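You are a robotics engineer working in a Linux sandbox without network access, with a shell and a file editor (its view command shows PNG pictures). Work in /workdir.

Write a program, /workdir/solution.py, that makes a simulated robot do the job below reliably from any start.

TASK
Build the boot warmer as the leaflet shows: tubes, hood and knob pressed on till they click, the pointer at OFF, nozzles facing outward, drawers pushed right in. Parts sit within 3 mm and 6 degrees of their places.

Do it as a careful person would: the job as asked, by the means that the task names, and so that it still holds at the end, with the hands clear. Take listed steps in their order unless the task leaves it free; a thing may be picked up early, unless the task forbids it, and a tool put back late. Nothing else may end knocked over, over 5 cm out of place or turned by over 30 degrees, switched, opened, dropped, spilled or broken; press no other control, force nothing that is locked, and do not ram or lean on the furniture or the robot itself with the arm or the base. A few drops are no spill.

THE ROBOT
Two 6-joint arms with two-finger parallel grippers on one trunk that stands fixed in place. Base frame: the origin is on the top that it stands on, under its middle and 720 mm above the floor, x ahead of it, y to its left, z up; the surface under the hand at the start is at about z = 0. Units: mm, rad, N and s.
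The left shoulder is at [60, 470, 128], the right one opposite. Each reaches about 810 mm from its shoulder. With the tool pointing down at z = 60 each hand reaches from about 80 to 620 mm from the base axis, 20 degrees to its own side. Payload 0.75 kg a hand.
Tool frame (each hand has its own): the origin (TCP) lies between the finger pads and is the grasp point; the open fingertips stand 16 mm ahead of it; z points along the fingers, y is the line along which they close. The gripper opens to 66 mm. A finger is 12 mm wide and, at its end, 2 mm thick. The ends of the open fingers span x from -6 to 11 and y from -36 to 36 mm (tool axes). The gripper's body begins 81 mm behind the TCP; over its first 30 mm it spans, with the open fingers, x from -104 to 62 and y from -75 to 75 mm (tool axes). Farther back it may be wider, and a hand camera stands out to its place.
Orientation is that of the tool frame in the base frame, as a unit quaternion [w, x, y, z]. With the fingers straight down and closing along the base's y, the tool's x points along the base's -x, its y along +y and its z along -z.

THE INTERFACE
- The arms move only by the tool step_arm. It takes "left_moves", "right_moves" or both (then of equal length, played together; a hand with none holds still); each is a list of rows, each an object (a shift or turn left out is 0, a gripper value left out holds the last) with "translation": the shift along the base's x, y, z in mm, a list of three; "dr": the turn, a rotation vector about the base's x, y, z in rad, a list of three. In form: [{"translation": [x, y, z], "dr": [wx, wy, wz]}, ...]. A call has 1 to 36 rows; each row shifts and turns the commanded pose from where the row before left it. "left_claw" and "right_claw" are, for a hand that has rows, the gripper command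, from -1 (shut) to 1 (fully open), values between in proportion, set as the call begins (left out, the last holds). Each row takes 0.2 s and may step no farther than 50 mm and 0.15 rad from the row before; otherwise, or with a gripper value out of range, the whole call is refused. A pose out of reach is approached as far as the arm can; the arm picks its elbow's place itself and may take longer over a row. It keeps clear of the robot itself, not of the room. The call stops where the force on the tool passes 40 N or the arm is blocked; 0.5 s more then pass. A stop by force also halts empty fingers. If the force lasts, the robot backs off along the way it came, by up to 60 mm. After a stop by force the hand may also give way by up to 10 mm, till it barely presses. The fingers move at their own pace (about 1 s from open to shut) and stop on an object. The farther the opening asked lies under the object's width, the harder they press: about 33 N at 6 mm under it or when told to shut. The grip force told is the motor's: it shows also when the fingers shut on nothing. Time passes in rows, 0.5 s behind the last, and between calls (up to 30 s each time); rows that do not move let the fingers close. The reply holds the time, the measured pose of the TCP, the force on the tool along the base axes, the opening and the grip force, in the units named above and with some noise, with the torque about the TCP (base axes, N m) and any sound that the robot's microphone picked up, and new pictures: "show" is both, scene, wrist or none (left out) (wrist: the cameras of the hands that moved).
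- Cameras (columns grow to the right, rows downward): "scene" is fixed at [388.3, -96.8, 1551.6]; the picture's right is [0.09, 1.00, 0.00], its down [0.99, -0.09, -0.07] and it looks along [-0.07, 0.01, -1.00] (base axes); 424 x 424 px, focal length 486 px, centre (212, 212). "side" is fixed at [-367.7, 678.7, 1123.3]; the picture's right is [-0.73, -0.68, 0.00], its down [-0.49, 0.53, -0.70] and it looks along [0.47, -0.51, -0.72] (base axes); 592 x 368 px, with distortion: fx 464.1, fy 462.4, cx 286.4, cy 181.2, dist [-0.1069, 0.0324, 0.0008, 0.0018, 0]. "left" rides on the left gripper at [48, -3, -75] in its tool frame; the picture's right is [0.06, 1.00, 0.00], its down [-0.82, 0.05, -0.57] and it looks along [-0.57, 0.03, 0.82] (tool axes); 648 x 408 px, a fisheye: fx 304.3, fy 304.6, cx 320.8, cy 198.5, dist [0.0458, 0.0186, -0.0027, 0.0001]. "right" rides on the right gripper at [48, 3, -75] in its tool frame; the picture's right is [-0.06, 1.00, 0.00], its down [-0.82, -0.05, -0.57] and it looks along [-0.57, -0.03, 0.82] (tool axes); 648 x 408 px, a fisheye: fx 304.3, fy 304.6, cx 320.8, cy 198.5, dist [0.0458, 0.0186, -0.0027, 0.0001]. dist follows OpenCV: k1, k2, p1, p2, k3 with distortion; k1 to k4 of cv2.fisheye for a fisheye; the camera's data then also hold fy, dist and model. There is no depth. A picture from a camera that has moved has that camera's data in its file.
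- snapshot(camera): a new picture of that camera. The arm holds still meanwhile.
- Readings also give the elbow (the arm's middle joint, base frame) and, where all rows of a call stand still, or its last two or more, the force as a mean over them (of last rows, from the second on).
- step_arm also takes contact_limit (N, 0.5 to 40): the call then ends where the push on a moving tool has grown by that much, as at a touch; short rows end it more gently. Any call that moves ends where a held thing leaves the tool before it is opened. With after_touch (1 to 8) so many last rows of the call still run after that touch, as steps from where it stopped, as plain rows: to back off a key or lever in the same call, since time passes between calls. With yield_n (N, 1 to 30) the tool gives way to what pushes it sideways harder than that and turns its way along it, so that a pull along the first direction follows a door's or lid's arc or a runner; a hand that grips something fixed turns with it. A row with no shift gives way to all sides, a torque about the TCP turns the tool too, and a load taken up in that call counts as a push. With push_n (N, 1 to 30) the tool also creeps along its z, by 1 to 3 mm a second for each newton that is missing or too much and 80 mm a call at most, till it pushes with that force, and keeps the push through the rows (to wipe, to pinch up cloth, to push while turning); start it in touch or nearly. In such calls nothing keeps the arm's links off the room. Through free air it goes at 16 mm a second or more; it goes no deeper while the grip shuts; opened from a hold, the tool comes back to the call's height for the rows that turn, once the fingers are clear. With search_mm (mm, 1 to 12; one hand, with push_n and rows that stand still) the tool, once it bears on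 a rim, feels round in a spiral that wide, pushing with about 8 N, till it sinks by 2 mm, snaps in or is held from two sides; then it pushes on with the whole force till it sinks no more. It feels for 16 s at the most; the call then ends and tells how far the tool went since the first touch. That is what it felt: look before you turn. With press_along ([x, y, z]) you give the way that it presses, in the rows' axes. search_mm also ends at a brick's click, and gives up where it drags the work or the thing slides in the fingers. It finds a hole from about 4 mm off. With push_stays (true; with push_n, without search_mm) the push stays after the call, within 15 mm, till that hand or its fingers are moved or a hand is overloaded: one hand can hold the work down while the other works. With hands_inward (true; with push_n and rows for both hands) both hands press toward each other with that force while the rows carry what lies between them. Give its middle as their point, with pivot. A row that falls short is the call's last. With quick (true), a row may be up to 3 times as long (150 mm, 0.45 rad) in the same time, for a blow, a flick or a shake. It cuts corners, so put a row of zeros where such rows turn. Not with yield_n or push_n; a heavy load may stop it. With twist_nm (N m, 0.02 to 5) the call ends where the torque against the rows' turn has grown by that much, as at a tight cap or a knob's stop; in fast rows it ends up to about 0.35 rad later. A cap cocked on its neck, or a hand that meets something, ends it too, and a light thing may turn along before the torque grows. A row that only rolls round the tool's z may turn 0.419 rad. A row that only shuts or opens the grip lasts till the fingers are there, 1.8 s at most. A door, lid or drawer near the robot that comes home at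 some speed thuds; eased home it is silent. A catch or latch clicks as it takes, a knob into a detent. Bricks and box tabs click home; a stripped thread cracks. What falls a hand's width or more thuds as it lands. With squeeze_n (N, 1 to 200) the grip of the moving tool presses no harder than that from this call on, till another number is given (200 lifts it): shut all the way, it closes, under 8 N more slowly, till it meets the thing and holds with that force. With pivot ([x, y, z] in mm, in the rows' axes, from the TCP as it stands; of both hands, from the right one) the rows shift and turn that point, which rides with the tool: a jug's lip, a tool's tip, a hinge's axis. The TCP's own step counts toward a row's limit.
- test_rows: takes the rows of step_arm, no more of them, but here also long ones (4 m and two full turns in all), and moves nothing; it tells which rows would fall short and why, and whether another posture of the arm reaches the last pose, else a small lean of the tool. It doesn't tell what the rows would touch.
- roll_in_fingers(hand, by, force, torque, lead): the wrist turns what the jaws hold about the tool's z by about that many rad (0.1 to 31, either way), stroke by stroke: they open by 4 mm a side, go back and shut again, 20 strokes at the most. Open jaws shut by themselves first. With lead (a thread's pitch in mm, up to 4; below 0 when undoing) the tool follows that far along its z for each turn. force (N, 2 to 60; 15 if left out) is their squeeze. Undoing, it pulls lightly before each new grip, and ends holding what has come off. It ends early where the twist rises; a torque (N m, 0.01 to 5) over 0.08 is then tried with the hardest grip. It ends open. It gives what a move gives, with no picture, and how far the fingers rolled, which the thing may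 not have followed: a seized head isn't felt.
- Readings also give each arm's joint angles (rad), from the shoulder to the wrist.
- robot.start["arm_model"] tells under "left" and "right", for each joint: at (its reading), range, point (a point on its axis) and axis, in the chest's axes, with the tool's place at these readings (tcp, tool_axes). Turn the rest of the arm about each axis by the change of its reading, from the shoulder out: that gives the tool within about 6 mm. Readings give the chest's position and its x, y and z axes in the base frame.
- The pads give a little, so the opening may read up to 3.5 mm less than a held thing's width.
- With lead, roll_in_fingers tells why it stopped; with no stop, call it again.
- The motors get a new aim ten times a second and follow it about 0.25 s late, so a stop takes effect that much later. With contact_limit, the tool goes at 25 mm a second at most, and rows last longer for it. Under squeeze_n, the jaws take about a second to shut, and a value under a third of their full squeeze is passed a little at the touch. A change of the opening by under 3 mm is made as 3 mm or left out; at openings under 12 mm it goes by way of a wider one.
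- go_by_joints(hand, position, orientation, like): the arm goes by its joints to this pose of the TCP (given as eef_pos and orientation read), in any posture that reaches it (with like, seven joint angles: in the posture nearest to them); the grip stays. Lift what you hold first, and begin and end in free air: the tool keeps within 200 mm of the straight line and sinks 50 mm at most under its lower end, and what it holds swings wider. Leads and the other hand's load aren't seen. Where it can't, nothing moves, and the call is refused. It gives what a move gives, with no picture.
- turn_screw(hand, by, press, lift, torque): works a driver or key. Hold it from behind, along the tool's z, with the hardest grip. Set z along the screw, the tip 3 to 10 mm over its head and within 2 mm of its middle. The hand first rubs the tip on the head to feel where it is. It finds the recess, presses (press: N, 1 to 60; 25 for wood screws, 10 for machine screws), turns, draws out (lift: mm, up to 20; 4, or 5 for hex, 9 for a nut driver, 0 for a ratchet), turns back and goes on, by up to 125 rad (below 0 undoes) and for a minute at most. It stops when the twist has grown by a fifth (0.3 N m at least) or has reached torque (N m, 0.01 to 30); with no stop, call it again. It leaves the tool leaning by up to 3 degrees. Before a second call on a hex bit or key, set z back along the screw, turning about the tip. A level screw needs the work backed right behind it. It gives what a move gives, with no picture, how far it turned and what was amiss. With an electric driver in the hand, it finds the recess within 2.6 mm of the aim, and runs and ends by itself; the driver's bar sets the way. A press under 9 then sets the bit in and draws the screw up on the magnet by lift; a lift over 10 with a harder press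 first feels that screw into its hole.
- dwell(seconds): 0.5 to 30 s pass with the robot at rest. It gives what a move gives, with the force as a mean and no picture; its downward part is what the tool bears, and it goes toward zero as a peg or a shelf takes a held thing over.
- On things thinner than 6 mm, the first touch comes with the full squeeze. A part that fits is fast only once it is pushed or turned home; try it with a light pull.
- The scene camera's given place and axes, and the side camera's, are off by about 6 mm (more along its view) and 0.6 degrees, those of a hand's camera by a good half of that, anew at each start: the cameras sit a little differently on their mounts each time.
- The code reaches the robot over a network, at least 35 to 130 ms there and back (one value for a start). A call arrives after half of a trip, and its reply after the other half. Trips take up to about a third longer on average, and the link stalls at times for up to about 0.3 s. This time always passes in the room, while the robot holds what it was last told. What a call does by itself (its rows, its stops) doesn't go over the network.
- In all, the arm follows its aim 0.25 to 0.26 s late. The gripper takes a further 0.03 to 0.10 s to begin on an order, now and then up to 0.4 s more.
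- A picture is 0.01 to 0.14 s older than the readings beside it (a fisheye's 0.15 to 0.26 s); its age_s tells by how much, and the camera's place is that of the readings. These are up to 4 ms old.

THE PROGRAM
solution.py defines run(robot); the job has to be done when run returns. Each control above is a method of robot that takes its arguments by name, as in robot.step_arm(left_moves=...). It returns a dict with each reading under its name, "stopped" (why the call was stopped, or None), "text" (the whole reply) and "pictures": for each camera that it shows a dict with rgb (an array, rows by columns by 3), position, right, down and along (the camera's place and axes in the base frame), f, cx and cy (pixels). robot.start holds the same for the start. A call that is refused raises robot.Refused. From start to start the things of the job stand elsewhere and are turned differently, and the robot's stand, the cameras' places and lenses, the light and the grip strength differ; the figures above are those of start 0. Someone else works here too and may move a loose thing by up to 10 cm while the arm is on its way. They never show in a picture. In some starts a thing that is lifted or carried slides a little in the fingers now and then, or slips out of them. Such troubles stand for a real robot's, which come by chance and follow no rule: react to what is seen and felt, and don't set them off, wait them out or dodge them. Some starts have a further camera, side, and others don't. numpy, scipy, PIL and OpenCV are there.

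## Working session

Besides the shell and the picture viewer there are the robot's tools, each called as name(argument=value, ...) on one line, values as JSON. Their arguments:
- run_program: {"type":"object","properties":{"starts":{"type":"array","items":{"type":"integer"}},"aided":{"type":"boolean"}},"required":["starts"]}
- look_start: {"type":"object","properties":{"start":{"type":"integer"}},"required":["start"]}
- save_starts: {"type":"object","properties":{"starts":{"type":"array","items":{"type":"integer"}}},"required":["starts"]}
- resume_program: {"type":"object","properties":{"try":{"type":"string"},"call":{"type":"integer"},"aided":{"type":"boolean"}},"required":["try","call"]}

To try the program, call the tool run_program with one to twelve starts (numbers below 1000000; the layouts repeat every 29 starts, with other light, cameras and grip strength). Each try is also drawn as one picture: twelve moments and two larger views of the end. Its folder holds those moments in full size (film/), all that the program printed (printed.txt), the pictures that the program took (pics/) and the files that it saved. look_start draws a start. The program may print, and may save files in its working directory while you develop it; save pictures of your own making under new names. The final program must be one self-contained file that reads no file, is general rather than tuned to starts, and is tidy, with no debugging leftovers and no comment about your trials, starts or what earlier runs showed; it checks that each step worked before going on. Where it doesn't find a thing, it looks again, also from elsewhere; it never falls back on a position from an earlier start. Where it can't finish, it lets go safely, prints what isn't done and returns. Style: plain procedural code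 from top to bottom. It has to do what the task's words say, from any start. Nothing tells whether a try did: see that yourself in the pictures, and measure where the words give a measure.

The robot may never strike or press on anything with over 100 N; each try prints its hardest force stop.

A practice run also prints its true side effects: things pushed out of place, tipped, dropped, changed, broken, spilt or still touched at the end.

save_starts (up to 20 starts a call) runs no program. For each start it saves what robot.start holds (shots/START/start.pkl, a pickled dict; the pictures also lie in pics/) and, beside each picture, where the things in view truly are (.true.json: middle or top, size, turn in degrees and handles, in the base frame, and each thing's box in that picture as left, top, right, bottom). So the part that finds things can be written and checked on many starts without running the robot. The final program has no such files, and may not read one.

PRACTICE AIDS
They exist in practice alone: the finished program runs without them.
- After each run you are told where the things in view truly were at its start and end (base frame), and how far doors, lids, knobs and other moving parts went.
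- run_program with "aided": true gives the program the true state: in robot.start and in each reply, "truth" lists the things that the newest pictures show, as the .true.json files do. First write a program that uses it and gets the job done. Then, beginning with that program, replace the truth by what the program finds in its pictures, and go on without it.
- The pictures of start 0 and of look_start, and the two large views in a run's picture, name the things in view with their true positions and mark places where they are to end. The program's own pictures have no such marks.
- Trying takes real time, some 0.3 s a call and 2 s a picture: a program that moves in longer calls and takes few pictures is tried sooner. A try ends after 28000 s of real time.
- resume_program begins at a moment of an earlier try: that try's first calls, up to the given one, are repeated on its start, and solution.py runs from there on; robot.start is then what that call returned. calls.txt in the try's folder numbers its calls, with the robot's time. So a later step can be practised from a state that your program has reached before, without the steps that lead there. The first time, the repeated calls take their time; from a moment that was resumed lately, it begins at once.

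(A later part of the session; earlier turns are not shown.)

```bash
cd /workdir && cat src/50_motion.py src/70_plan.py
```

```text
# ---------------------------------------------------------------- keeping clear

BENCH_END, BENCH_BACK, LEAFLET_FOOT = 615.0, 370.0, 168.0
HALVES = {"left": np.array([[-340, -50], [230, 630]]), "right": np.array([[-340, -630], [230, 50]])}


def prism_gap(out, above):
    return np.hypot(np.maximum(out, 0), np.maximum(above, 0)) + np.minimum(np.maximum(out, above), 0)


def support_gap(work, points):
    """How far points lie from the table, the board with its holders, and the base."""
    x, y, z = np.moveaxis(apply(invert(work.board).astype(points.dtype), points), -1, 0)
    gaps = [z, prism_gap(np.maximum(np.abs(x) - 145, np.abs(y) - 420), z - BOARD_TOP),
            prism_gap(np.abs(np.hypot(x - 78, np.abs(np.abs(y) - 255) - 40) - 15.6) - 2.5, z - HOLDER_TOP),
            prism_gap(np.abs(np.hypot(np.abs(x - 67.5) - 37.5, np.abs(y) - 385) - 16.3) - 2.5, z - HOLDER_TOP)]
    x, y, z = np.moveaxis(apply(invert(work.base).astype(points.dtype), points), -1, 0)
    gaps += [prism_gap(np.hypot(np.maximum(np.abs(x) - 65, 0), np.maximum(np.abs(y) - 115, 0)) - 15, z - BASE_TOP),
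             prism_gap(np.maximum(np.abs(x - 22) - 36, np.abs(y) - 25.5), z - WELL_TOP),
             prism_gap(np.hypot(x - SPINDLE[0], y) - 3, z - 90)]
    return np.minimum.reduce(gaps)


def backdrop_gap(points):
    """How far points lie from the two leaflets, which lean back behind the board, and from the cloth between them."""
    x, y, z = np.moveaxis(points, -1, 0)
    leaflets = prism_gap(np.minimum(170 - y, y + 105), np.maximum(0.81 * (LEAFLET_FOOT - x) + 0.59 * z, z - 280))
    return np.minimum(leaflets, np.hypot(np.hypot(x - 283, y - 12), z - 15) - 103)


def room_gap(work, points, leeway=0):
    """How far points lie from the leaflets and the cloth (given some leeway), the walls, and the robot's mast and feet."""
    x, y, z = np.moveaxis(points, -1, 0)
    gaps = [backdrop_gap(points) + leeway, y + BENCH_END, BENCH_BACK - x, np.hypot(x - work.mast[0], y - work.mast[1]) - 60]
    for arm in work.arms.values():
        out = np.hypot(x - arm.stand[0, 3], y - arm.stand[1, 3])
        gaps += [prism_gap(out - 104, z - 20), prism_gap(out - 55, z - 170)]
    return np.minimum.reduce(gaps)


def guard_gap(qs, opening):
    """For each posture: how far the hand stays from the zone round the arm's foot that the robot's own guard may keep it out of."""
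    x, y, z = np.moveaxis(apply(links(qs)[2], np.vstack([hand_points(opening), BODY_POINTS])), -1, 0)
    return prism_gap(np.hypot(np.maximum(np.abs(x) - 25, 0), np.maximum(np.abs(y) - 15, 0)) - 90, z + 40).min(1)


def part_cloud(work, but=()):
    """A search tree over the surfaces of the parts that lie or stand somewhere, with each point's normal and part."""
    parts = [part for part in work.parts if part not in but]
    tree = cKDTree(np.vstack([[[0, 0, -1000.0]], *[apply(part.T, part.kind.points) for part in parts]]), balanced_tree=False)
    normals = np.vstack([Z, *[part.kind.normals @ part.T[:3, :3].T for part in parts]])
    owners = np.repeat(np.array([None, *parts], object), [1, *[len(part.kind.points) for part in parts]])
    return Record(tree=tree, normals=normals, owners=owners)


def nearest(cloud, points, reach):
    """For each point, the distance and the number of the cloud's nearest point; 100 and 0 where none is within reach."""
    distances, numbers = np.full(points.shape[:-1], 100.0), np.zeros(points.shape[:-1], int)
    low = points[..., 2] < cloud.tree.maxes[2] + reach
    distances[low], numbers[low] = cloud.tree.query(points[low], distance_upper_bound=reach)
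    return np.minimum(distances, 100), numbers % cloud.tree.n


def gaps(work, arm, qs, opening, cloud, load=np.zeros((0, 3))):
    """For each posture: the least room toward fixed things; and for each point of the arm: its room toward the nearest part, and that part."""
    elbow, wrist, tool = (arm.stand @ T for T in links(qs + arm.offsets))
    groups = [(hand_points(opening), tool, 0), (BODY_POINTS, tool, 7), (load, tool, 0),
              (FOREARM_POINTS, elbow, 42), (WRIST_POINTS, wrist, 45), ([-ELBOW_SET * X], elbow @ about(1, -qs[:, 2]), 48)]
    points = np.concatenate([apply(T, group) for group, T, _ in groups], 1)
    radii = np.concatenate([np.full(len(group), radius) for group, _, radius in groups])
    loose, numbers = np.concatenate([nearest(cloud, points[:, radii < 10], 28), nearest(cloud, points[:, radii > 10], 70)], 2)
    points = points.astype(np.float32)
    fixed = np.minimum.reduce([support_gap(work, points), room_gap(work, points, 16 * (radii == 0)), points[..., 2] - work.unseen_height]) - radii
    return fixed.min(1), loose - radii, cloud.owners[numbers.astype(int)]


# ---------------------------------------------------------------- moving

class Trouble(Exception):
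    """A step did not work."""


class NoWay(Trouble):
    """The arm has no free way to where it should go, and has not moved."""


def tool_pose(arm, q=None):
    return arm.stand @ links((arm.q if q is None else q) + arm.offsets)[2]


def solve(arm, T):
    return joints_for(invert(arm.stand) @ T) - arm.offsets


def strain(qs):
    """The cost of postures: it grows toward the joints' limits and is infinite beyond them."""
    room = np.minimum(qs - JOINT_LOW, JOINT_HIGH - qs)
    return np.where(room.min(-1) > 0, (ramp(room, 0.4, 0) ** 2) @ [1, 1, 1.5, 1, 1.5, 1], np.inf)


def within_limits(qs):
    return (qs > JOINT_LOW - 0.09).all() and (qs < JOINT_HIGH + 0.09).all()


def take_readings(work, reply):
    for arm in work.arms.values():
        arm.q, arm.opening = read_joints(reply, arm.hand), reply[arm.hand + "_opening"]
        arm.force, arm.torque = np.array([reply[arm.hand + "_ft_force"], reply[arm.hand + "_torque"]]) @ arm.stand[:3, :3].T


def listen(work, arm, reply):
    """Notes when the part nearest to the hand is heard to snap onto its seat, or to pop off it."""
    heard = " ".join(line for line in reply["text"].splitlines() if line.startswith("heard"))
    if "snap" in heard or "pop" in heard:
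        at = (invert(work.base) @ tool_pose(arm))[:2, 3]
        seat = min((seat for seat in work.seats if seat.clicks), key=lambda seat: norm(seat.T[:2, 3] - at))
        seat.fast = heard.rfind("snap") > heard.rfind("pop")


def step(work, arm, rows, opening=None, **options):
    if opening is not None:
        options[arm.hand + "_claw"] = float(np.clip(opening / 33 - 1, -1, 1))
    try:
        reply = work.robot.step_arm(**{arm.hand + "_moves": rows}, **options)
    except work.robot.Refused as refusal:
        raise Trouble(str(refusal)) from None
    take_readings(work, reply)
    listen(work, arm, reply)
    if reply["stopped"]:
        arm.lead = np.zeros(6)
        raise Trouble(reply["stopped"])
    return reply


def drive(work, arm, commands, picture=False, **options):
    """Moves the command as from the first of these postures through the others; returns the reply."""
    rows, start, tools = [], arm.q, links(np.array(commands))[2]
    for a, b in zip(tools, tools[1:]):
        shift, turn = b[:3, 3] - a[:3, 3], rotvec(b[:3, :3] @ a[:3, :3].T)
        count = int(max(norm(shift) / 49, norm(turn) / 0.148)) + 1
        rows += [{"translation": (shift / count).tolist(), "dr": (turn / count).tolist()}] * count
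    rows += [{}, {}] * picture
    while len(rows) > 36:
        step(work, arm, rows[:34], **options)
        rows = rows[34:]
    reply = step(work, arm, rows, show="wrist" if picture else "none", **options)
    arm.lead = arm.lead + commands[-1] - commands[0] - (arm.q - start)
    return reply


def steer(work, arm, postures, touching=False, **options):
    """Goes through postures on straight lines in joint space, leading each joint by what its friction holds back.

    arm.lead is how far the command lies ahead of the joints. In free air, any more of it than friction explains is sag.
    """
    path = [arm.q]
    for q in postures:
        tools = links(np.linspace(path[-1], q, 21))[2]
        turns = Rotation.from_matrix(tools[1:, :3, :3] @ tools[:-1, :3, :3].swapaxes(1, 2)).magnitude()
        effort = np.maximum(np.maximum(norm(np.diff(tools[:, :3, 3], axis=0)) / 34, turns / 0.115), np.abs(q - path[-1]).max() / 4)
        run = np.r_[0, np.cumsum(effort + 1e-9)]
        shares = np.interp(np.linspace(0, run[-1], int(run[-1]) + 2)[1:], run, np.linspace(0, 1, 21))
        path += list(path[-1] + shares[:, None] * (q - path[-1]))
    commands, lead = [arm.q], np.clip(arm.lead, -JOINT_SLACK, JOINT_SLACK) * (not touching)
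    for before, after in zip(path, path[1:]):
        lead = np.where(np.abs(after - before) > 0.0012, np.sign(after - before) * JOINT_SLACK, lead)
        commands.append(after + lead - arm.lead)
    reply = drive(work, arm, commands, **options)
    if not touching:
        arm.lead = np.clip(arm.lead, -JOINT_SLACK, JOINT_SLACK)
    return reply


def glide(work, arm, T, pace=0.5, **options):
    """Takes the tool to the pose T on a straight line."""
    now = tool_pose(arm)
    shift, turn = T[:3, 3] - now[:3, 3], rotvec(now[:3, :3].T @ T[:3, :3])
    shares = np.linspace(0, 1, int(max(norm(shift) / (33 * pace), norm(turn) / (0.11 * pace))) + 2)[1:]
    postures = solve(arm, np.array([pose(shift * share) @ now @ pose(turn=turn * share) for share in shares]))
    if np.abs(np.diff([arm.q, *postures], axis=0)).max() > 0.6 or (postures[:, 2] < 0.35).any():
        raise NoWay("the arm cannot go straight there")
    return steer(work, arm, postures, **options)


def settle(work, arm, T, point=np.zeros(3), within=(1, 1, 1), tries=6):
    """Corrects the tool's pose until a point that rides with it is this near its aim, along the board's axes."""
    for _ in range(tries):
        now = tool_pose(arm)
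        miss = norm((apply(now, point) - apply(T, point)) / within)
        if miss < 1 and norm(rotvec(now[:3, :3] @ T[:3, :3].T)) < 0.015:
            return True
        if norm(arm.force) > 14:
            raise Trouble("something is in the way")
        glide(work, arm, T)
    return False


def rest_posture(arm, roll):
    """The arm drawn up over its own end of the bench."""
    return np.array([-0.3 * SIDE[arm.hand], -0.15, 1.25, 0, 1.7, roll])


def route(work, arm, goal, opening, load=np.zeros((0, 3)), but=()):
    """Postures on a short, free way to the posture goal, or None."""
    cloud = part_cloud(work, but)

    def room(qs):
        fixed, loose, _ = gaps(work, arm, qs, opening, cloud, load)
        return np.minimum.reduce([fixed, loose.min(1), guard_gap(qs, opening) + 8])

    def length(a, b):
        return np.abs((a - b) * [500, 500, 400, 200, 250, 130]).sum(-1)

    def needed(qs):
        return np.minimum(np.minimum(ends[0] + climb * length(qs, arm.q), ends[1] + climb * length(qs, goal)) - 2, 10 + 100 * climb)

    def search(vias):
        vias = vias[strain(vias) < np.inf]
        stops = np.vstack([arm.q, goal, vias[room(vias) > needed(vias)]])
        lengths, checked = length(stops[:, None], stops) + 60, np.eye(len(stops), dtype=bool)
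        for _ in range(150):
            before = dijkstra(lengths, indices=1, return_predecessors=True)[1]
            if before[0] < 0:
                break
            way = [0]
            while way[-1] != 1:
                way.append(before[way[-1]])
            for i, j in zip(way, way[1:]):
                qs = np.linspace(stops[i], stops[j], int(lengths[i, j] / 28) + 4)[1:-1]
                if not checked[i, j] and any((room(qs[k::4]) < needed(qs[k::4])).any() for k in (2, 0, 1, 3)):
                    lengths[i, j] = lengths[j, i] = 0
                    break
                checked[i, j] = checked[j, i] = True
            else:
                return stops[way[1:]]
        return None

    ends, near, far = room(np.array([arm.q, goal])), [], []
    if ends[1] < -5 or not within_limits(goal):
        return None
    for q in (arm.q, goal):
        tool = tool_pose(arm, q)
        inward = unit(tool[:3, 3] * [-1, -1, 0])
        shifts = [45 * Z, 100 * Z, 170 * Z, -50 * tool[:3, 2], 60 * Z - 70 * tool[:3, 2], 150 * Z - 90 * tool[:3, 2], 90 * (Z + inward)]
        near += [via for via in solve(arm, np.array([pose(shift) @ tool for shift in shifts])) if np.abs(via - q).max() < 1.5]
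        far += [np.r_[q[0], -0.5, 1.5, q[3:]], np.r_[q[0], -0.1, 1.2, q[3:]], np.r_[q[0], -0.1, 1.2, 0, 1.5, q[5]]]
        far += [rest_posture(arm, q[5]), np.r_[-0.7 * SIDE[arm.hand], -0.1, 1.2, q[3:]]]
    vias = np.array(near + far)
    for more, climb in ((0, 0.1), (20, 0.04), (50, 0.01)):
        others = np.vstack([[arm.q, goal] * 4, vias])[work.dice.integers(len(vias) + 8, size=more)]
        way = search(np.vstack([vias, others + work.dice.normal([0, -0.1, 0, 0, 0, 0], 0.2, (more, 6))]))
        if way is not None:
            return way
    return None


def travel(work, arm, goal, opening=None, **options):
    """Takes the arm, with what it holds, through free air to the posture goal."""
    load = apply(arm.held.in_hand, arm.held.kind.few) if arm.held else np.zeros((0, 3))
    way = route(work, arm, goal, max(arm.opening, opening or 0), load, [arm.held])
    if way is None:
        raise NoWay("no free way")
    return steer(work, arm, way, opening=opening, **options)


def give(work, arm, force, torque=np.zeros(3)):
    """Shifts the command by as much as the joints give under this load on the tool."""
    now = tool_pose(arm)
    slopes = np.array([np.r_[(T - now)[:3, 3], 1000 * rotvec(T[:3, :3] @ now[:3, :3].T)] for T in tool_pose(arm, arm.q + 1e-3 * np.eye(6))])
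    drive(work, arm, [arm.q, arm.q + slopes @ np.r_[force, torque] / JOINT_STIFFNESS])


def ease(work, arm):
    """Takes the load off the arm, in steps that do not overshoot."""
    steer(work, arm, [arm.q], touching=True)
    for _ in range(6):
        if norm(arm.force) > 4.5 or norm(arm.torque) > 0.3:
            give(work, arm, 0.7 * arm.force, 0.7 * arm.torque)
    arm.lead = np.zeros(6)


# ---------------------------------------------------------------- planning

LIFT, HOVER, CLEARING = 45 * Z, 22, 3.5


def berth(T, out, leaving=False, seat=None, holder=False):
    """A pose that a part leaves or reaches by the shift out: where it lies, a seat on the base, a holder or a flat place."""
    return Record(T=T, out=out, way=out + HOVER * unit(out) * (not leaving), leaving=leaving, seat=seat, holder=holder)


def in_the_way(part, place, cloud):
    """The loose parts that lie on a part as it leaves a berth, or too near its way as it arrives."""
    points = apply(place.T, part.kind.few) + np.multiply.outer([0, 0.15, 0.3, 0.5, 0.75, 1], place.way)[:, None]
    distances, numbers = nearest(cloud, points, 7)
    if place.leaving:
        numbers *= ((points - cloud.tree.data[numbers]) * cloud.normals[numbers]).sum(-1) < -0.8 * np.maximum(distances, 3.5)
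    owners = cloud.owners[numbers[numbers > 0]]
    return {other for other in set(owners) if not other.seat and (owners == other).sum() > 3 * place.leaving}


def stance(work, arm, part, place, cloud, pinned, wanted):
    """The ways of an arm to hold a part at a berth; their costs are too low until check_stance has seen them."""
    tools, blockers = place.T @ part.kind.alike[:, None] @ part.holds.grips, in_the_way(part, place, cloud)
    able = (tools[..., 2, 2] < 0.2) & wanted & (part.holds.firm if place.seat else True)
    corners = apply(tools[able], BODY_CORNERS).astype(np.float32)
    clear = np.minimum(support_gap(work, corners), room_gap(work, corners)).min(1, initial=99) > 8
    able[able] = clear
    some, qs, plain = tools[able], np.zeros((5, *able.shape, 6)), np.full(able.shape, np.inf)
    reached = solve(arm, np.array([some, some @ pose(-30 * Z), some @ pose(-60 * Z), pose(place.way / 2) @ some, pose(place.way) @ some]))
    cost = strain(reached).max(0) + 0.3 * (1 + some[:, 2, 2]) + CLEARING * len(blockers)
    cost[np.abs(reached - reached[0]).max((0, 2)) > 0.8] = np.inf
    if not blockers.isdisjoint(pinned):
        cost += 3 * CLEARING if place.leaving else np.inf
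    for hand, middle, tool in work.failures:
        if hand == arm.hand and norm(middle - apply(place.T, part.kind.middle)) < 25:
            cost += 2.5 * ramp(norm((some - tool)[:, :3, :3].reshape(-1, 9)), 1.0, 0.3)
    qs[:, able], plain[able] = reached, cost
    cost = plain.copy()
    cost[able] += CLEARING * nearest(cloud, corners[clear], 5)[1].any(1) * (not blockers)
    return Record(arm=arm, place=place, tools=tools, qs=qs, plain=plain, cost=cost, blockers=blockers - set(pinned), checked={})


def check_stance(work, spot, turn, grip, width, cloud, pinned):
    """Finds how tight one way of holding is, which parts stand in its way, and the fingers' best opening for it."""
    def tightness(qs, opening):
        fixed, loose, owners = gaps(work, spot.arm, qs, opening, cloud)
        guard, blockers = guard_gap(qs, opening).min(), set(spot.blockers)
        cost = 1.8 * ramp(fixed.min(), 7, -1) ** 3 + 8 * ramp(guard, 6, -14) if fixed.min() > 0 and guard > -14 else np.inf
        cost += 2 * ramp(backdrop_gap(apply(spot.tools[turn, grip], hand_points(opening))).min(), 3, -14)
        for other in set(owners[loose < 9]) - blockers:
            room = np.where(owners == other, loose, 100)
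            price = 1.5 * ramp(room.min(), 9, 1) ** 3 + 0.2 * (room < 2).sum(1).max()
            if room[:, len(FINGER_POINTS):].min() < 0 or (other.seat and room.min() < 1.3) or price > 8:
                price = np.inf
            if price > CLEARING and not other.seat and other not in pinned:
                price = CLEARING
                blockers.add(other)
            cost += price
        return Record(cost=cost, blockers=blockers, opening=opening)

    qs = spot.qs[:, turn, grip]
    found = carrying = tightness(qs[[0, 3, 4]], width)
    if carrying.cost < np.inf:
        found = tightness(qs[:3], min(width + 22, 66))
        for more, price in ((14, 0.3), (9, 0.9)):
            if found.cost > price and width + more < 65:
                narrow = tightness(qs[:3], width + more)
                narrow.cost += price
                found = min(found, narrow, key=lambda found: found.cost)
        found.blockers |= carrying.blockers
    spot.cost[turn, grip] = spot.plain[turn, grip] + max(carrying.cost, found.cost)
    spot.checked[turn, grip] = found


def cheapest(work, options, clouds, pinned, limit):
    """The first leg of the cheapest option under the limit; an option is a price, a part and a pair of stances for each leg."""
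    def best_grip(part, leg):
        total = part.holds.costs + leg[0].cost.min(0) + leg[1].cost.min(0)
        return total.argmin(), total.min()

    bounds = np.zeros(len(options))
    while options and bounds.min() < limit:
        chosen = bounds.argmin()
        price, part, legs = options[chosen]
        picks = [best_grip(part, leg) for leg in legs]
        total = price + sum(cost for _, cost in picks)
        if total > bounds[chosen]:
            bounds[chosen] = total
            continue
        ways = [(spot, spot.cost[:, grip].argmin(), grip) for leg, (grip, _) in zip(legs, picks) for spot in leg]
        unchecked = [way for way in ways if way[1:] not in way[0].checked]
        if not unchecked:
            start, end = (Record(place=spot.place, turn=part.kind.alike[turn], tool=spot.tools[turn, grip], **vars(spot.checked[turn, grip]))
                          for spot, turn, grip in ways[:2])
            return Record(cost=total, part=part, arm=ways[0][0].arm, grip=ways[0][2], start=start, end=end)
        spot, turn, grip = unchecked[0]
        check_stance(work, spot, turn, grip, part.holds.widths[grip], clouds[part], pinned)
    return None


def holder_berths(work, kind):
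    """Poses in which a part can stand in a free holder; a nozzle can also stand in a built tube."""
    places = np.vstack([TUBE_HOLDERS, NOZZLE_HOLDERS]) if kind is NOZZLE else TUBE_HOLDERS if kind in TUBES else []
    mouths = [work.board @ pose([*at, HOLDER_TOP]) for at in places]
    if kind is NOZZLE and all(seat.part for seat in work.seats if seat.kind in TUBES):
        mouths += [work.base @ seat.T for seat in work.seats if seat.kind is NOZZLE]
    return [berth(mouth @ turn, SPIGOT * Z, holder=True) for mouth in mouths for turn in (SPINS[::2] if kind is NOZZLE else SPINS[:1])
            if all(norm(part.T[:3, 3] - mouth[:3, 3]) > 8 for part in work.parts)]


def flat_berths(work, part, cloud, keep_free):
    """Poses in which a part can rest, turned any way, at a few roomy places on the board or the table."""
    reach = np.ptp(part.kind.hull, axis=0).max() / 2 + 3
    spots = grid(np.arange(-260, 101, 12), np.arange(-520, 521, 12), [25.0])
    fixture = apply(work.board, FIXTURE_POINTS[FIXTURE_POINTS[:, 2] > 15])
    room = cKDTree(np.vstack([fixture, cloud.tree.data[::5], keep_free])[:, :2]).query(spots[:, :2])[0]
    room = np.minimum(room, room_gap(work, spots) - 20) - reach
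    over_edge = (np.abs(apply(invert(work.board), spots)[:, :2]) - [145, 420]).max(1)
    found, ups = [], part.kind.stands if part.T[2, 2] > -0.7 else part.kind.rests
    for arm in work.arms.values():
        score = np.minimum(room, 45) - 0.15 * np.abs(norm(spots[:, :2] - arm.stand[:2, 3]) - 350) - 0.03 * norm(spots - part.T[:3, 3])
        score[(room < 6) | (np.abs(over_edge) < reach)] = -np.inf
        for _ in range(2):
            best = score.argmax()
            if score[best] > -np.inf:
                at = pose([*spots[best, :2], BOARD_TOP * (over_edge[best] < 0)])
                found += [berth(at @ turn @ resting(part.kind, up), 0.1 * Z) for up in ups for turn in SPINS[::2]]
            score[norm(spots - spots[best]) < 120] = -np.inf
    return found


def vary_holds(work, part):
    """Adds holds to the usual ones that lie a little askew, and so may get a part out of a tight place."""
    usual = part.kind.holds
    downward = np.flatnonzero((part.T @ part.kind.alike[:, None] @ usual.grips)[..., 2, 2].min(0) < 0.2)
    askew = [Record(T=hold.T @ pose(PINCH) @ twist(work.dice.uniform(-1, 1, 6) * [0.09, 0.14, 0.12, 2, 0, 2]) @ pose(-PINCH),
                    width=hold.width, firm=False, cost=hold.cost + 1)
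             for hold in work.dice.choice(np.array(usual.rows)[downward], 1500 // len(part.kind.alike))]
    part.holds = hold_table(usual.rows + [hold for hold in askew if is_clear(part.kind.skin, hold.T, hold.width)])


def seat_berth(work, seat):
    return berth(work.base @ seat.T, work.base[:3, :3] @ seat.out, seat=seat)


def regrip(work, seat):
    """The leg that grips a part where it sits on its seat, to set it right."""
    part, goal, cloud = seat.part, seat_berth(work, seat), part_cloud(work, [seat.part])
    places = [berth(T, 0.1 * Z, leaving=True) for T in (part.T, goal.T)]
    options = [(0, part, [[stance(work, arm, part, place, cloud, work.parts, part.holds.firm) for place in places]]) for arm in work.arms.values()]
    leg = cheapest(work, options, {part: cloud}, work.parts, 30)
    if not leg:
        raise NoWay("there is no way to grip it on its seat")
    leg.end.place, leg.end.turn = goal, max(part.kind.alike, key=lambda turn: np.trace(invert(goal.T @ turn)[:3, :3] @ (part.T @ leg.start.turn)[:3, :3]))
    return leg


def way_out(work, arm):
    """The end of a leg that takes the held part, as it lies in the fingers, to a holder or a flat place; or None."""
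    part, cloud = arm.held, part_cloud(work, [arm.held])
    held = Record(kind=part.kind, holds=hold_table([Record(T=invert(part.in_hand), width=part.width, firm=False, cost=0)]))
    places = holder_berths(work, part.kind) + flat_berths(work, part, cloud, np.zeros((1, 3)))
    spots = [stance(work, arm, held, place, cloud, work.parts, True) for place in places if norm(place.T[:2, 3] - arm.stand[:2, 3]) < 720]
    leg = cheapest(work, [(1 - spot.place.T[2, 2], held, [(spot, spot)]) for spot in spots], {held: cloud}, work.parts, 30)
    return leg and leg.end


def choose(work, parts, seats, pinned=(), needed=()):
    """The next leg on the cheapest way of one of the parts to one of the seats.

    If other parts stand in that way, it is the leg that clears one of them away; pinned parts have to stay.
    A part that is being cleared away goes to a holder or a flat place, away from the needed points.
    """
    def stances(part, places, partners=None):
        made = []
        for arm in work.arms.values():
            wanted = np.any([spot.cost.min(0) < np.inf for spot in partners if spot.arm is arm], 0) if partners else True
            made += [stance(work, arm, part, place, clouds[part], pinned, wanted) for place in places
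                     if np.any(wanted) and norm(place.T[:2, 3] - arm.stand[:2, 3]) < 720]
        return [spot for spot in made if spot.cost.min() < np.inf]

    def legs(starts, ends):
        return [(a, b) for a in starts for b in ends if a.arm is b.arm]

    lanes = [apply(work.base @ pose(share * seat.out) @ seat.T, DRAWER.few) for seat in work.seats for share in (0.5, 1.3, 2)
             if seat.kind is DRAWER and not seat.part and parts[0].kind is not DRAWER]
    keep_free = cKDTree(np.vstack([np.zeros(3), *needed, *lanes]))
    clouds = {part: part_cloud(work, [part]) for part in parts}
    starts = {part: stances(part, [berth(part.T, LIFT, leaving=True)]) for part in parts}
    goals = [seat_berth(work, seat) for seat in seats]
    ends = {part: stances(part, [goal for goal in goals if goal.seat.kind is part.kind]) for part in parts}
    options = [(leg[1].place.seat.price, part, [leg]) for part in parts for leg in legs(starts[part], ends[part]) if not needed]
    best = cheapest(work, options, clouds, pinned, 30)
    for price, flat in ((2.0, False), (4.0 if parts[0].kind in (NOZZLE, *TUBES) else 2.0, True)):
        if best and best.cost < price + 1.2:
            break
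        options = []
        for part in [part for part in parts if starts[part]]:
            for place in flat_berths(work, part, clouds[part], keep_free.data) if flat else holder_berths(work, part.kind):
                if keep_free.query(apply(place.T, part.kind.few))[0].min() > 12:
                    stops = stances(part, [place], starts[part] + ends[part])
                    for first in legs(starts[part], stops):
                        options.append((price + 9 + work.dice.random() - place.T[2, 2], part, [first]))
                        options += [(price + last[1].place.seat.price, part, [first, last]) for last in legs(stops, ends[part])]
        best = cheapest(work, options, clouds, pinned, best.cost if best else 30) or best
    if not best:
        raise NoWay(f"there is no way to move the {parts[0].kind.name}")
    blockers = best.start.blockers | best.end.blockers
    if not blockers:
        return best
    hand = np.vstack([hand_points(60)[::8], BODY_POINTS[::3], apply(invert(best.part.holds.grips[best.grip]), best.part.kind.few)])
    swept = [apply(pose(share * end.place.way) @ end.tool, hand) for end in (best.start, best.end) for share in (0, 1)]
    highest = max(blockers, key=lambda other: apply(other.T, other.kind.middle)[2])
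    try:
        return choose(work, [highest], [seat for seat in work.seats if not seat.part], [*pinned, best.part], [*needed, *swept])
    except NoWay:
        return choose(work, parts, seats, [*pinned, highest], needed)
```

```bash
cd /workdir && cat src/65_find.py
```

```text
# ---------------------------------------------------------------- finding the parts

CELL, CLEAR_FIT, PALE = 4.0, 0.53, ("white", "grey")


def uncovered(view, covers):
    """A mask of the pixels that neither the fingers nor these shapes cover."""
    mask = cv2.circle(np.zeros(view.colour.shape[:2], np.uint8), (int(view.lens["cx"]), int(view.lens["cy"])), 350, 1, -1)
    for model, T in [*view.covers, *covers]:
        quads = apply(invert(view.camera) @ T, model.quads)
        quads = quads[quads[..., 2].min(1) > 0]
        rims = np.linspace(quads, np.roll(quads, -1, 1), 4, endpoint=False, axis=2).reshape(-1, 16, 3)
        for rim in np.round(project(view.lens, rims)).astype(np.int32):
            cv2.fillConvexPoly(mask, rim, 0)
    return cv2.erode(mask, np.ones((7, 7)), borderValue=0)


def cue(paint, view):
    """Where a picture speaks for a part of this paint.

    Pale parts stand out from the table only by their edges; for them, the phase holds twice the heading of a level edge.
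    """
    soft = cv2.GaussianBlur(view.colour, (0, 0), 0.8)
    match = paint_match(paint, soft)
    if paint not in PALE:
        return np.dstack([match, 0 * match])
    light = np.log(soft[..., 2] + 0.15)
    tangents = np.dstack([cv2.Sobel(light, -1, 0, 1), -cv2.Sobel(light, -1, 1, 0)])
    strength = ramp(norm(tangents), 0.08, 0.45) * cv2.dilate(match, np.ones((5, 5)))
    at, field = strength > 0, np.zeros(strength.shape, np.complex64)
    pixels = np.argwhere(at)[:, ::-1]
    planes = np.cross(rays(view.lens, pixels), rays(view.lens, pixels + unit(tangents[at]))) @ view.camera[:3, :3].T
    field[at] = -strength[at] * np.exp(2j * np.arctan2(planes[:, 1], planes[:, 0]))
    return cv2.GaussianBlur(np.dstack([field.real, field.imag]), (0, 0), 1.5)


def gather_votes(paint, views, covers, low, high):
    """For each cell of a box, the mean cue of the views that see it."""
    axes = [np.arange(a, b, CELL, dtype=np.float32) for a, b in zip(low, high)]
    cells, total = grid(*axes), 0
    for view in views:
        lines = apply(invert(view.camera).astype(np.float32), cells)
        layers = (np.dstack([cue(paint, view), np.ones(view.colour.shape[:2])]) * uncovered(view, covers)[..., None]).astype(np.float32)
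        total = total + sample(layers, project(view.lens, lines)) * ramp(norm(lines), 650, 300)[:, None]
    return ((total[:, 0] + 1j * total[:, 1]) / (total[:, 2] + 0.5)).astype(np.complex64).reshape([len(axis) for axis in axes])


def turn_between(kind, a, b):
    """The least angle between two poses of a part, given the turns that leave it the same."""
    traces = np.einsum("ij,kij->k", a[:3, :3], (b @ kind.alike)[:, :3, :3])
    return np.arccos(np.clip((traces.max() - 1) / 2, -1, 1))


def resting(kind, up):
    """The pose of a part that rests on the plane z = 0 with this direction up, and its middle over the origin."""
    T = invert(frame(np.zeros(3), up, Y if abs(up[1]) < 0.9 else X))
    T[:3, 3] = -np.r_[apply(T, kind.middle)[:2], apply(T, kind.hull)[:, 2].min()]
    return T


def stencil(kind, T):
    """Points and weights that sum up the votes for a part at T: its top's edges, or its inside against its surroundings."""
    def some(values):
        return values[np.random.default_rng(0).permutation(len(values))[:60]]

    if kind.paint in PALE:
        ends = apply(T, kind.model.ends[kind.model.sharp | kind.model.printed])
        ends = ends[(ends[..., 2].min(1) > ends[..., 2].max() - 3) & (norm(ends[:, 1] - ends[:, 0]) > 10)]
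        marks = some(np.array([[*point, np.arctan2(*(b - a)[1::-1])] for a, b in ends for point in np.linspace(a, b, int(norm(b - a) / 2))]))
        return marks[:, :3], np.exp(-2j * marks[:, 3]) / len(marks)
    points, normals = apply(T, kind.points), kind.normals @ T[:3, :3].T
    within, around = some((points - 3 * normals)[normals[:, 2] > -0.3]), (points + 7 * normals)[np.abs(normals[:, 2]) < 0.8]
    around = some(around[(cKDTree(points).query(around)[0] > 6) & (around[:, 2] > 0.4 * points[:, 2].max())])
    return np.vstack([within, around]), np.r_[np.full(len(within), 1 / len(within)), np.full(len(around), -0.8 / len(around))]


def could_lie(work, kind, T, slack):
    """Whether a part at T rests on something and stays out of all else, if T may be off by slack."""
    points = apply(T, kind.points)
    support, others = support_gap(work, points), nearest(part_cloud(work), points, 15)[0]
    fixed = np.minimum(support, np.minimum(room_gap(work, points) + 8, BENCH_END - points[:, 1]))
    return (fixed < -slack).mean() < 0.06 and (others < 2.5).mean() < 0.15 and min(support.min(), others.min()) < slack


def guesses(work, kind, votes, low, count):
    """Resting poses of a part that match the votes, in up to count groups of one place each, the best first."""
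    places = grid(*[low[k] + CELL * np.arange(votes.shape[k]) for k in (0, 1)], [low[2] + 20.0])
    free = (room_gap(work, places) > -8) & (support_gap(work, places + 15 * Z) > 0)
    most = np.abs(votes[..., 3:]).max(2)
    promise = (cv2.GaussianBlur(most, (0, 0), 3) - 0.7 * cv2.GaussianBlur(most, (0, 0), 10)).ravel() * free
    likely = np.argsort(-promise)[:3500 if kind.paint in (*PALE, "dark") else 1000]
    places = (places[likely, None] + np.outer([-20, -16, -12, -8, 0, 8], Z)).reshape(-1, 3)
    padded, found = np.pad(votes, 30), []
    strides = np.array(padded.strides) // padded.itemsize
    cells = (np.round((places - low) / CELL).astype(int) + 30) @ strides
    for up in kind.rests:
        rest = resting(kind, up)
        points, weights = stencil(kind, rest)
        for yaw in np.arange(0, 360, 10) * DEG:
            turned = about(2, yaw) @ rest
            if (yaw and turn_between(kind, rest, turned) < 0.15) or (yaw > 3.1 and len(kind.alike) == 2 and abs(up[2]) == 1):
                continue
            offsets = np.round(apply(about(2, yaw), points) / CELL).astype(int) @ strides
            phase = np.exp(-2j * yaw) if kind.paint in PALE else 1
            scores = ((weights * phase).astype(np.complex64) @ padded.take(cells + offsets[:, None])).real
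            scores *= 1 - 0.008 * np.maximum(places[:, 2] - low[2] - 12, 0)
            for _ in range(6):
                best = scores.argmax()
                found.append(Record(score=scores[best], at=places[best], T=pose(places[best]) @ turned))
                scores[norm(places[:, :2] - places[best, :2]) < 25] = 0
    groups = []
    for guess in sorted(found, key=lambda guess: -guess.score):
        near = next((group for group in groups if norm(group[0].at[:2] - guess.at[:2]) < 35), None)
        if not near:
            if len(groups) < count and guess.score > (0.1 if kind.paint in PALE else 0.25) and could_lie(work, kind, guess.T, 9):
                groups.append([guess])
        elif len(near) < (2 if kind in TUBES else 5) and guess.score > 0.7 * near[0].score:
            if all(turn_between(kind, guess.T, other.T) > 0.7 for other in near):
                if kind not in TUBES or abs(guess.T[:3, 2] @ near[0].T[:3, 2]) < 0.8:
                    near.append(guess)
    return groups


def covers_near(work, place, but=None):
    """The base and the parts that may hide something at this place."""
    return [(BASE, work.base)] + [(part.kind.model, part.T) for part in work.parts
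                                  if part is not but and norm(part.T[:2, 3] - place[:2]) < 200]


def aim_pointer(T, views):
    """Turns a knob's pose so that its pointer lies on the white mark, or faces down if there is none to be seen."""
    T = T if T[2, 2] > 0 else T @ pose(17.9 * Z, np.pi * X)
    turns = T @ about(2, np.arange(120) * 3 * DEG)
    points, whiteness = apply(turns, grid(np.arange(3, 13), [-0.7, 0.7], [17.9])), 0
    for view in views:
        colours = sample(view.colour, project(view.lens, apply(invert(view.camera), points)))
        whiteness = whiteness + (colours[..., 1] / (colours[..., 0] + 0.1)).mean(1) * paint_match("red", colours).mean()
    return turns[whiteness.argmax()] if whiteness.max() > 1.15 * np.median(whiteness) else T @ pose(17.9 * Z, np.pi * X)


def slide_tube(kind, T, views, covers, reach, flips=(0,)):
    """Slides a tube along its axis, maybe also end for end, to where its flange and its ends meet edges."""
    shifts, tries = np.outer(np.arange(-reach, reach + 1, 1.5), Z), []
    masks = [uncovered(view, covers) for view in views]
    for flip in flips:
        start, scores = T @ pose(kind.middle, flip * X) @ pose(-kind.middle), np.zeros(len(shifts))
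        for view, mask in zip(views, masks):
            line = outline(kind.model, start, Record(**{**vars(view), "covers": []}), 4)
            if len(line.points):
                pixels = project(view.lens, apply(invert(view.camera) @ start, line.points + shifts[:, None]))
                line = Record(**{key: np.concatenate([value] * len(shifts)) for key, value in vars(line).items()})
                line.pixels = pixels.reshape(-1, 2)
                offset, clear = find_edges(view, line, 1.5)
                scores += ((clear * np.exp(-0.4 * offset ** 2) - 0.3).reshape(len(shifts), -1) * sample(mask, pixels)).sum(1)
        tries.append((scores.max(), start @ pose(shifts[scores.argmax()])))
    return max(tries, key=lambda tried: tried[0])[1]


def likeliest(fits, margin):
    """The first of the fits, unless another gains more by this share of its edges' length."""
    return max(fits, key=lambda found: found.gain + margin * (fits[0].length + 200) * (found is fits[0]))


def fit_part(kind, T, views, covers, spread, reaches):
    """Fits a part to the views, also from the poses that are easily mistaken for the one found; upside down is the least likely."""
    def from_pose(start):
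        found = fit(kind.model, start, views, spread, reaches, pose(apply(start, kind.middle)), covers)
        found.gain -= 0.15 * (found.length + 200) * (found.T[2, 2] < -0.7)
        return found

    found = from_pose(T)
    found = likeliest([found, *[from_pose(found.T @ slip) for slip in kind.slips]], 0.03)
    found.kind, found.views = kind, len(views)
    return found


def measure(work, kind, T, views, but=None, rough=True, most=6):
    """Fits a part that lies about at T to the views that show it best."""
    middle = apply(T, kind.middle)
    covers = covers_near(work, middle, but)
    shown = [len(outline(kind.model, T, view, 12, covers[:1]).points) for view in views]
    views = [views[k] for k in np.argsort(shown)[::-1][:most] if shown[k] > 0.2 * max(shown)]
    if rough:
        T = fit(kind.model, T, views, [0.15] * 3 + [6] * 3, (10, 7, 5, 3), pose(middle), covers, 6).T
    if kind in TUBES:
        T = slide_tube(kind, T, views, covers, *((36, (0, np.pi)) if rough else (9,)))
    if kind is KNOB and views:
        T = aim_pointer(T, views)
    if most < 6:
        return fit(kind.model, T, views, [0.05] * 3 + [2.5] * 3, (2.5, 1.5), pose(apply(T, kind.middle)), covers, 5)
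    return fit_part(kind, T, views, covers, [0.05] * 3 + [2.5] * 3, (4, 2.5, 1.5))


def measure_again(work, part, views):
    """Fits a known part to new views, searching more widely if it fits poorly where it was."""
    found = measure(work, part.kind, part.T, views, part, rough=False)
    return found if found.met > 0.6 else likeliest([found, measure(work, part.kind, part.T, views, part)], 0.06)


def level(T):
    return pose([*T[:2, 3], 0], rotvec(T[:3, :3]) * Z)


def fit_support(model, T, views, near, covers):
    """The pose of the base or the board as the views see it around a place; None if it is not there."""
    fits = [fit(model, T, views, [0.006] * 3 + [3] * 3, (*wide, 5, 3, 2, 1.5), pose(near), covers) for wide in ((), (12, 8))]
    lying = [found for found in fits if norm(found.moved[:2]) < 1.2 * DEG and abs(found.moved[5]) < 3.5]
    found = likeliest(lying or fits, 0.03)
    note("   support %.2f" % found.met, found.length, found.moved * [57, 57, 57, 1, 1, 1], len(lying))  #D
    keep(views[-1], model, found.T)  #D
    if found.length > 300 and found.met < 0.3:
        return None
    return found.T if lying and found.length > 300 else T


def follow(known, seen):
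    """The new record of a support's pose; a change within the doubt of one sighting is taken up only in part."""
    change = untwist(invert(known) @ level(seen))
    return known @ twist(change * (1 if norm(change * [0, 0, 140, 1, 1, 0]) > 3.5 else 0.3))


def sight_board(work, views, near):
    seen = fit_support(BOARD, work.board, views, near, covers_near(work, near))
    if seen is not None:
        work.board = follow(work.board, seen)
    return seen


def sight_base(work, views, near, start=None):
    """Measures the base with the tubes that stand on it, and moves the built parts along in the record."""
    tubes = [part for part in work.parts if part.seat and part.kind in TUBES]
    model = shape(*BASE.skins, *[(apply(part.seat.T, rings), paints) for part in tubes for rings, paints in part.kind.model.skins])
    covers = [(part.kind.model, part.T) for part in work.parts if part not in tubes and norm(part.T[:2, 3] - near[:2]) < 260]
    seen = fit_support(model, work.base if start is None else start, views, near, covers)
    if seen is not None:
        before, work.base = work.base, follow(work.base, seen)
        for part in [part for part in work.parts if part.seat]:
            part.T = work.base @ invert(before) @ part.T
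    return seen


def sight_fixtures(work, views):
    """Follows the base and the board if they have been moved."""
    before = work.base
    if sight_base(work, views, work.base[:3, 3] + BASE_TOP * Z) is None:
        starts = [match_landmarks(view, np.eye(4), [(0, 1), (0, 1), (0.6, 0.04)], [(130, 6.5), (130, 6.5), (0, 1)], False) for view in views]
        sight_base(work, views, work.base[:3, 3] + BASE_TOP * Z, max(starts, key=lambda start: start[1])[0])
    if sight_board(work, views, work.board[:3, 3]) is None:
        work.board = work.base @ invert(before) @ work.board
        sight_board(work, views, work.board[:3, 3])


def add_part(work, found):
    """Takes a fitted part into the record, if it is clear enough and has room there."""
    if found.met > 0.36 and found.views > 1 and could_lie(work, found.kind, found.T, 4):
        work.parts.append(Record(kind=found.kind, T=found.T, met=found.met, seat=None, holds=found.kind.holds))


def spot_parts(work, kinds, views, corners, floor=0):
    """Adds the parts of these kinds that the views show between two corners of the bench, and are not known yet."""
    low, high = np.column_stack([corners, [floor, floor + 30]])
    for paint in dict.fromkeys(kind.paint for kind in kinds):
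        alike = [kind for kind in kinds if kind.paint == paint]
        covers = [(part.kind.model, part.T) for part in work.parts] + [(BASE, work.base)] * (paint == "dark")
        votes, fits = gather_votes(paint, views, covers, low, high + np.ptp(alike[0].hull, axis=0).max() * Z), []
        for kind in alike:
            for group in guesses(work, kind, votes, low, 4):
                best = max((measure(work, kind, guess.T, views, most=4) for guess in group), key=lambda found: found.met)
                if best.met > 0.28:
                    fits.append(measure(work, kind, best.T, views, rough=best.met < 0.55))
        for found in sorted(fits, key=lambda found: (0.3 - found.met) * len(found.kind.points)):
            note("   spot", found.kind.name, "%.2f" % found.met, apply(found.T, found.kind.middle))  #D
            add_part(work, found)


def lacking(work):
    """Forgets the least clear parts of kinds of which too many were found; returns the kinds of which too few were."""
    for kind, count in KINDS:
        for part in sorted((part for part in work.parts if part.kind is kind), key=lambda part: (not part.seat, -part.met))[count:]:
            work.parts.remove(part)
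    return [kind for kind, count in KINDS if sum(part.kind is kind for part in work.parts) < count]


def review(work, corners, count):
    """Looks anew between two corners of the bench: measures the parts there, forgets those that are gone and seeks the lacking."""
    arm = work.arms["left" if corners[:, 1].sum() > 0 else "right"]
    views, doubtful = list(tour(work, arm, bench_spots(work, *corners), count, (210, 320))), []
    if not views:
        return lacking(work)
    sight_fixtures(work, views)
    for part in [part for part in work.parts if not part.seat]:
        middle = apply(part.T, part.kind.middle)[:2]
        if (middle > corners[0]).all() and (middle < corners[1]).all():
            found = measure(work, part.kind, part.T, views, part)
            note("   again", part.kind.name, "%.2f" % found.met, found.length, apply(found.T, found.kind.middle) - apply(part.T, part.kind.middle))  #D
            part.T, part.met = found.T, found.met
            if found.met < CLEAR_FIT:
                work.parts.remove(part)
                doubtful.append(found)
    spot_parts(work, lacking(work), views, corners + [[-40], [40]])
    if (corners[0] < [80, 130]).all() and (corners[1] > [-80, -130]).all():
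        spot_parts(work, [kind for kind in lacking(work) if kind not in TUBES], views, [[-100, -150], [100, 150]], BASE_TOP - BOARD_TOP)
    for found in doubtful:
        add_part(work, found)
    return lacking(work)


def around(place, reach):
    return np.clip(place[:2] + [[-reach], [reach]], HALVES["right"][0], HALVES["left"][1])


def search_bench(work, kinds):
    """Reviews the halves of the bench in turn while parts of these kinds are lacking."""
    for corners in HALVES.values():
        if set(kinds) & set(lacking(work)):
            review(work, corners, 12)


def take_stock(work):
    """Calibrates the arms and finds the parts."""
    for arm in work.arms.values():
        spot_parts(work, [kind for kind, _ in KINDS], calibrate(work, arm), HALVES[arm.hand])
    work.unseen_height = -100
    lacking(work)
    for part in [part for part in work.parts if part.met < CLEAR_FIT]:
        review(work, around(apply(part.T, part.kind.middle), 90), 5)
    search_bench(work, lacking(work))
```

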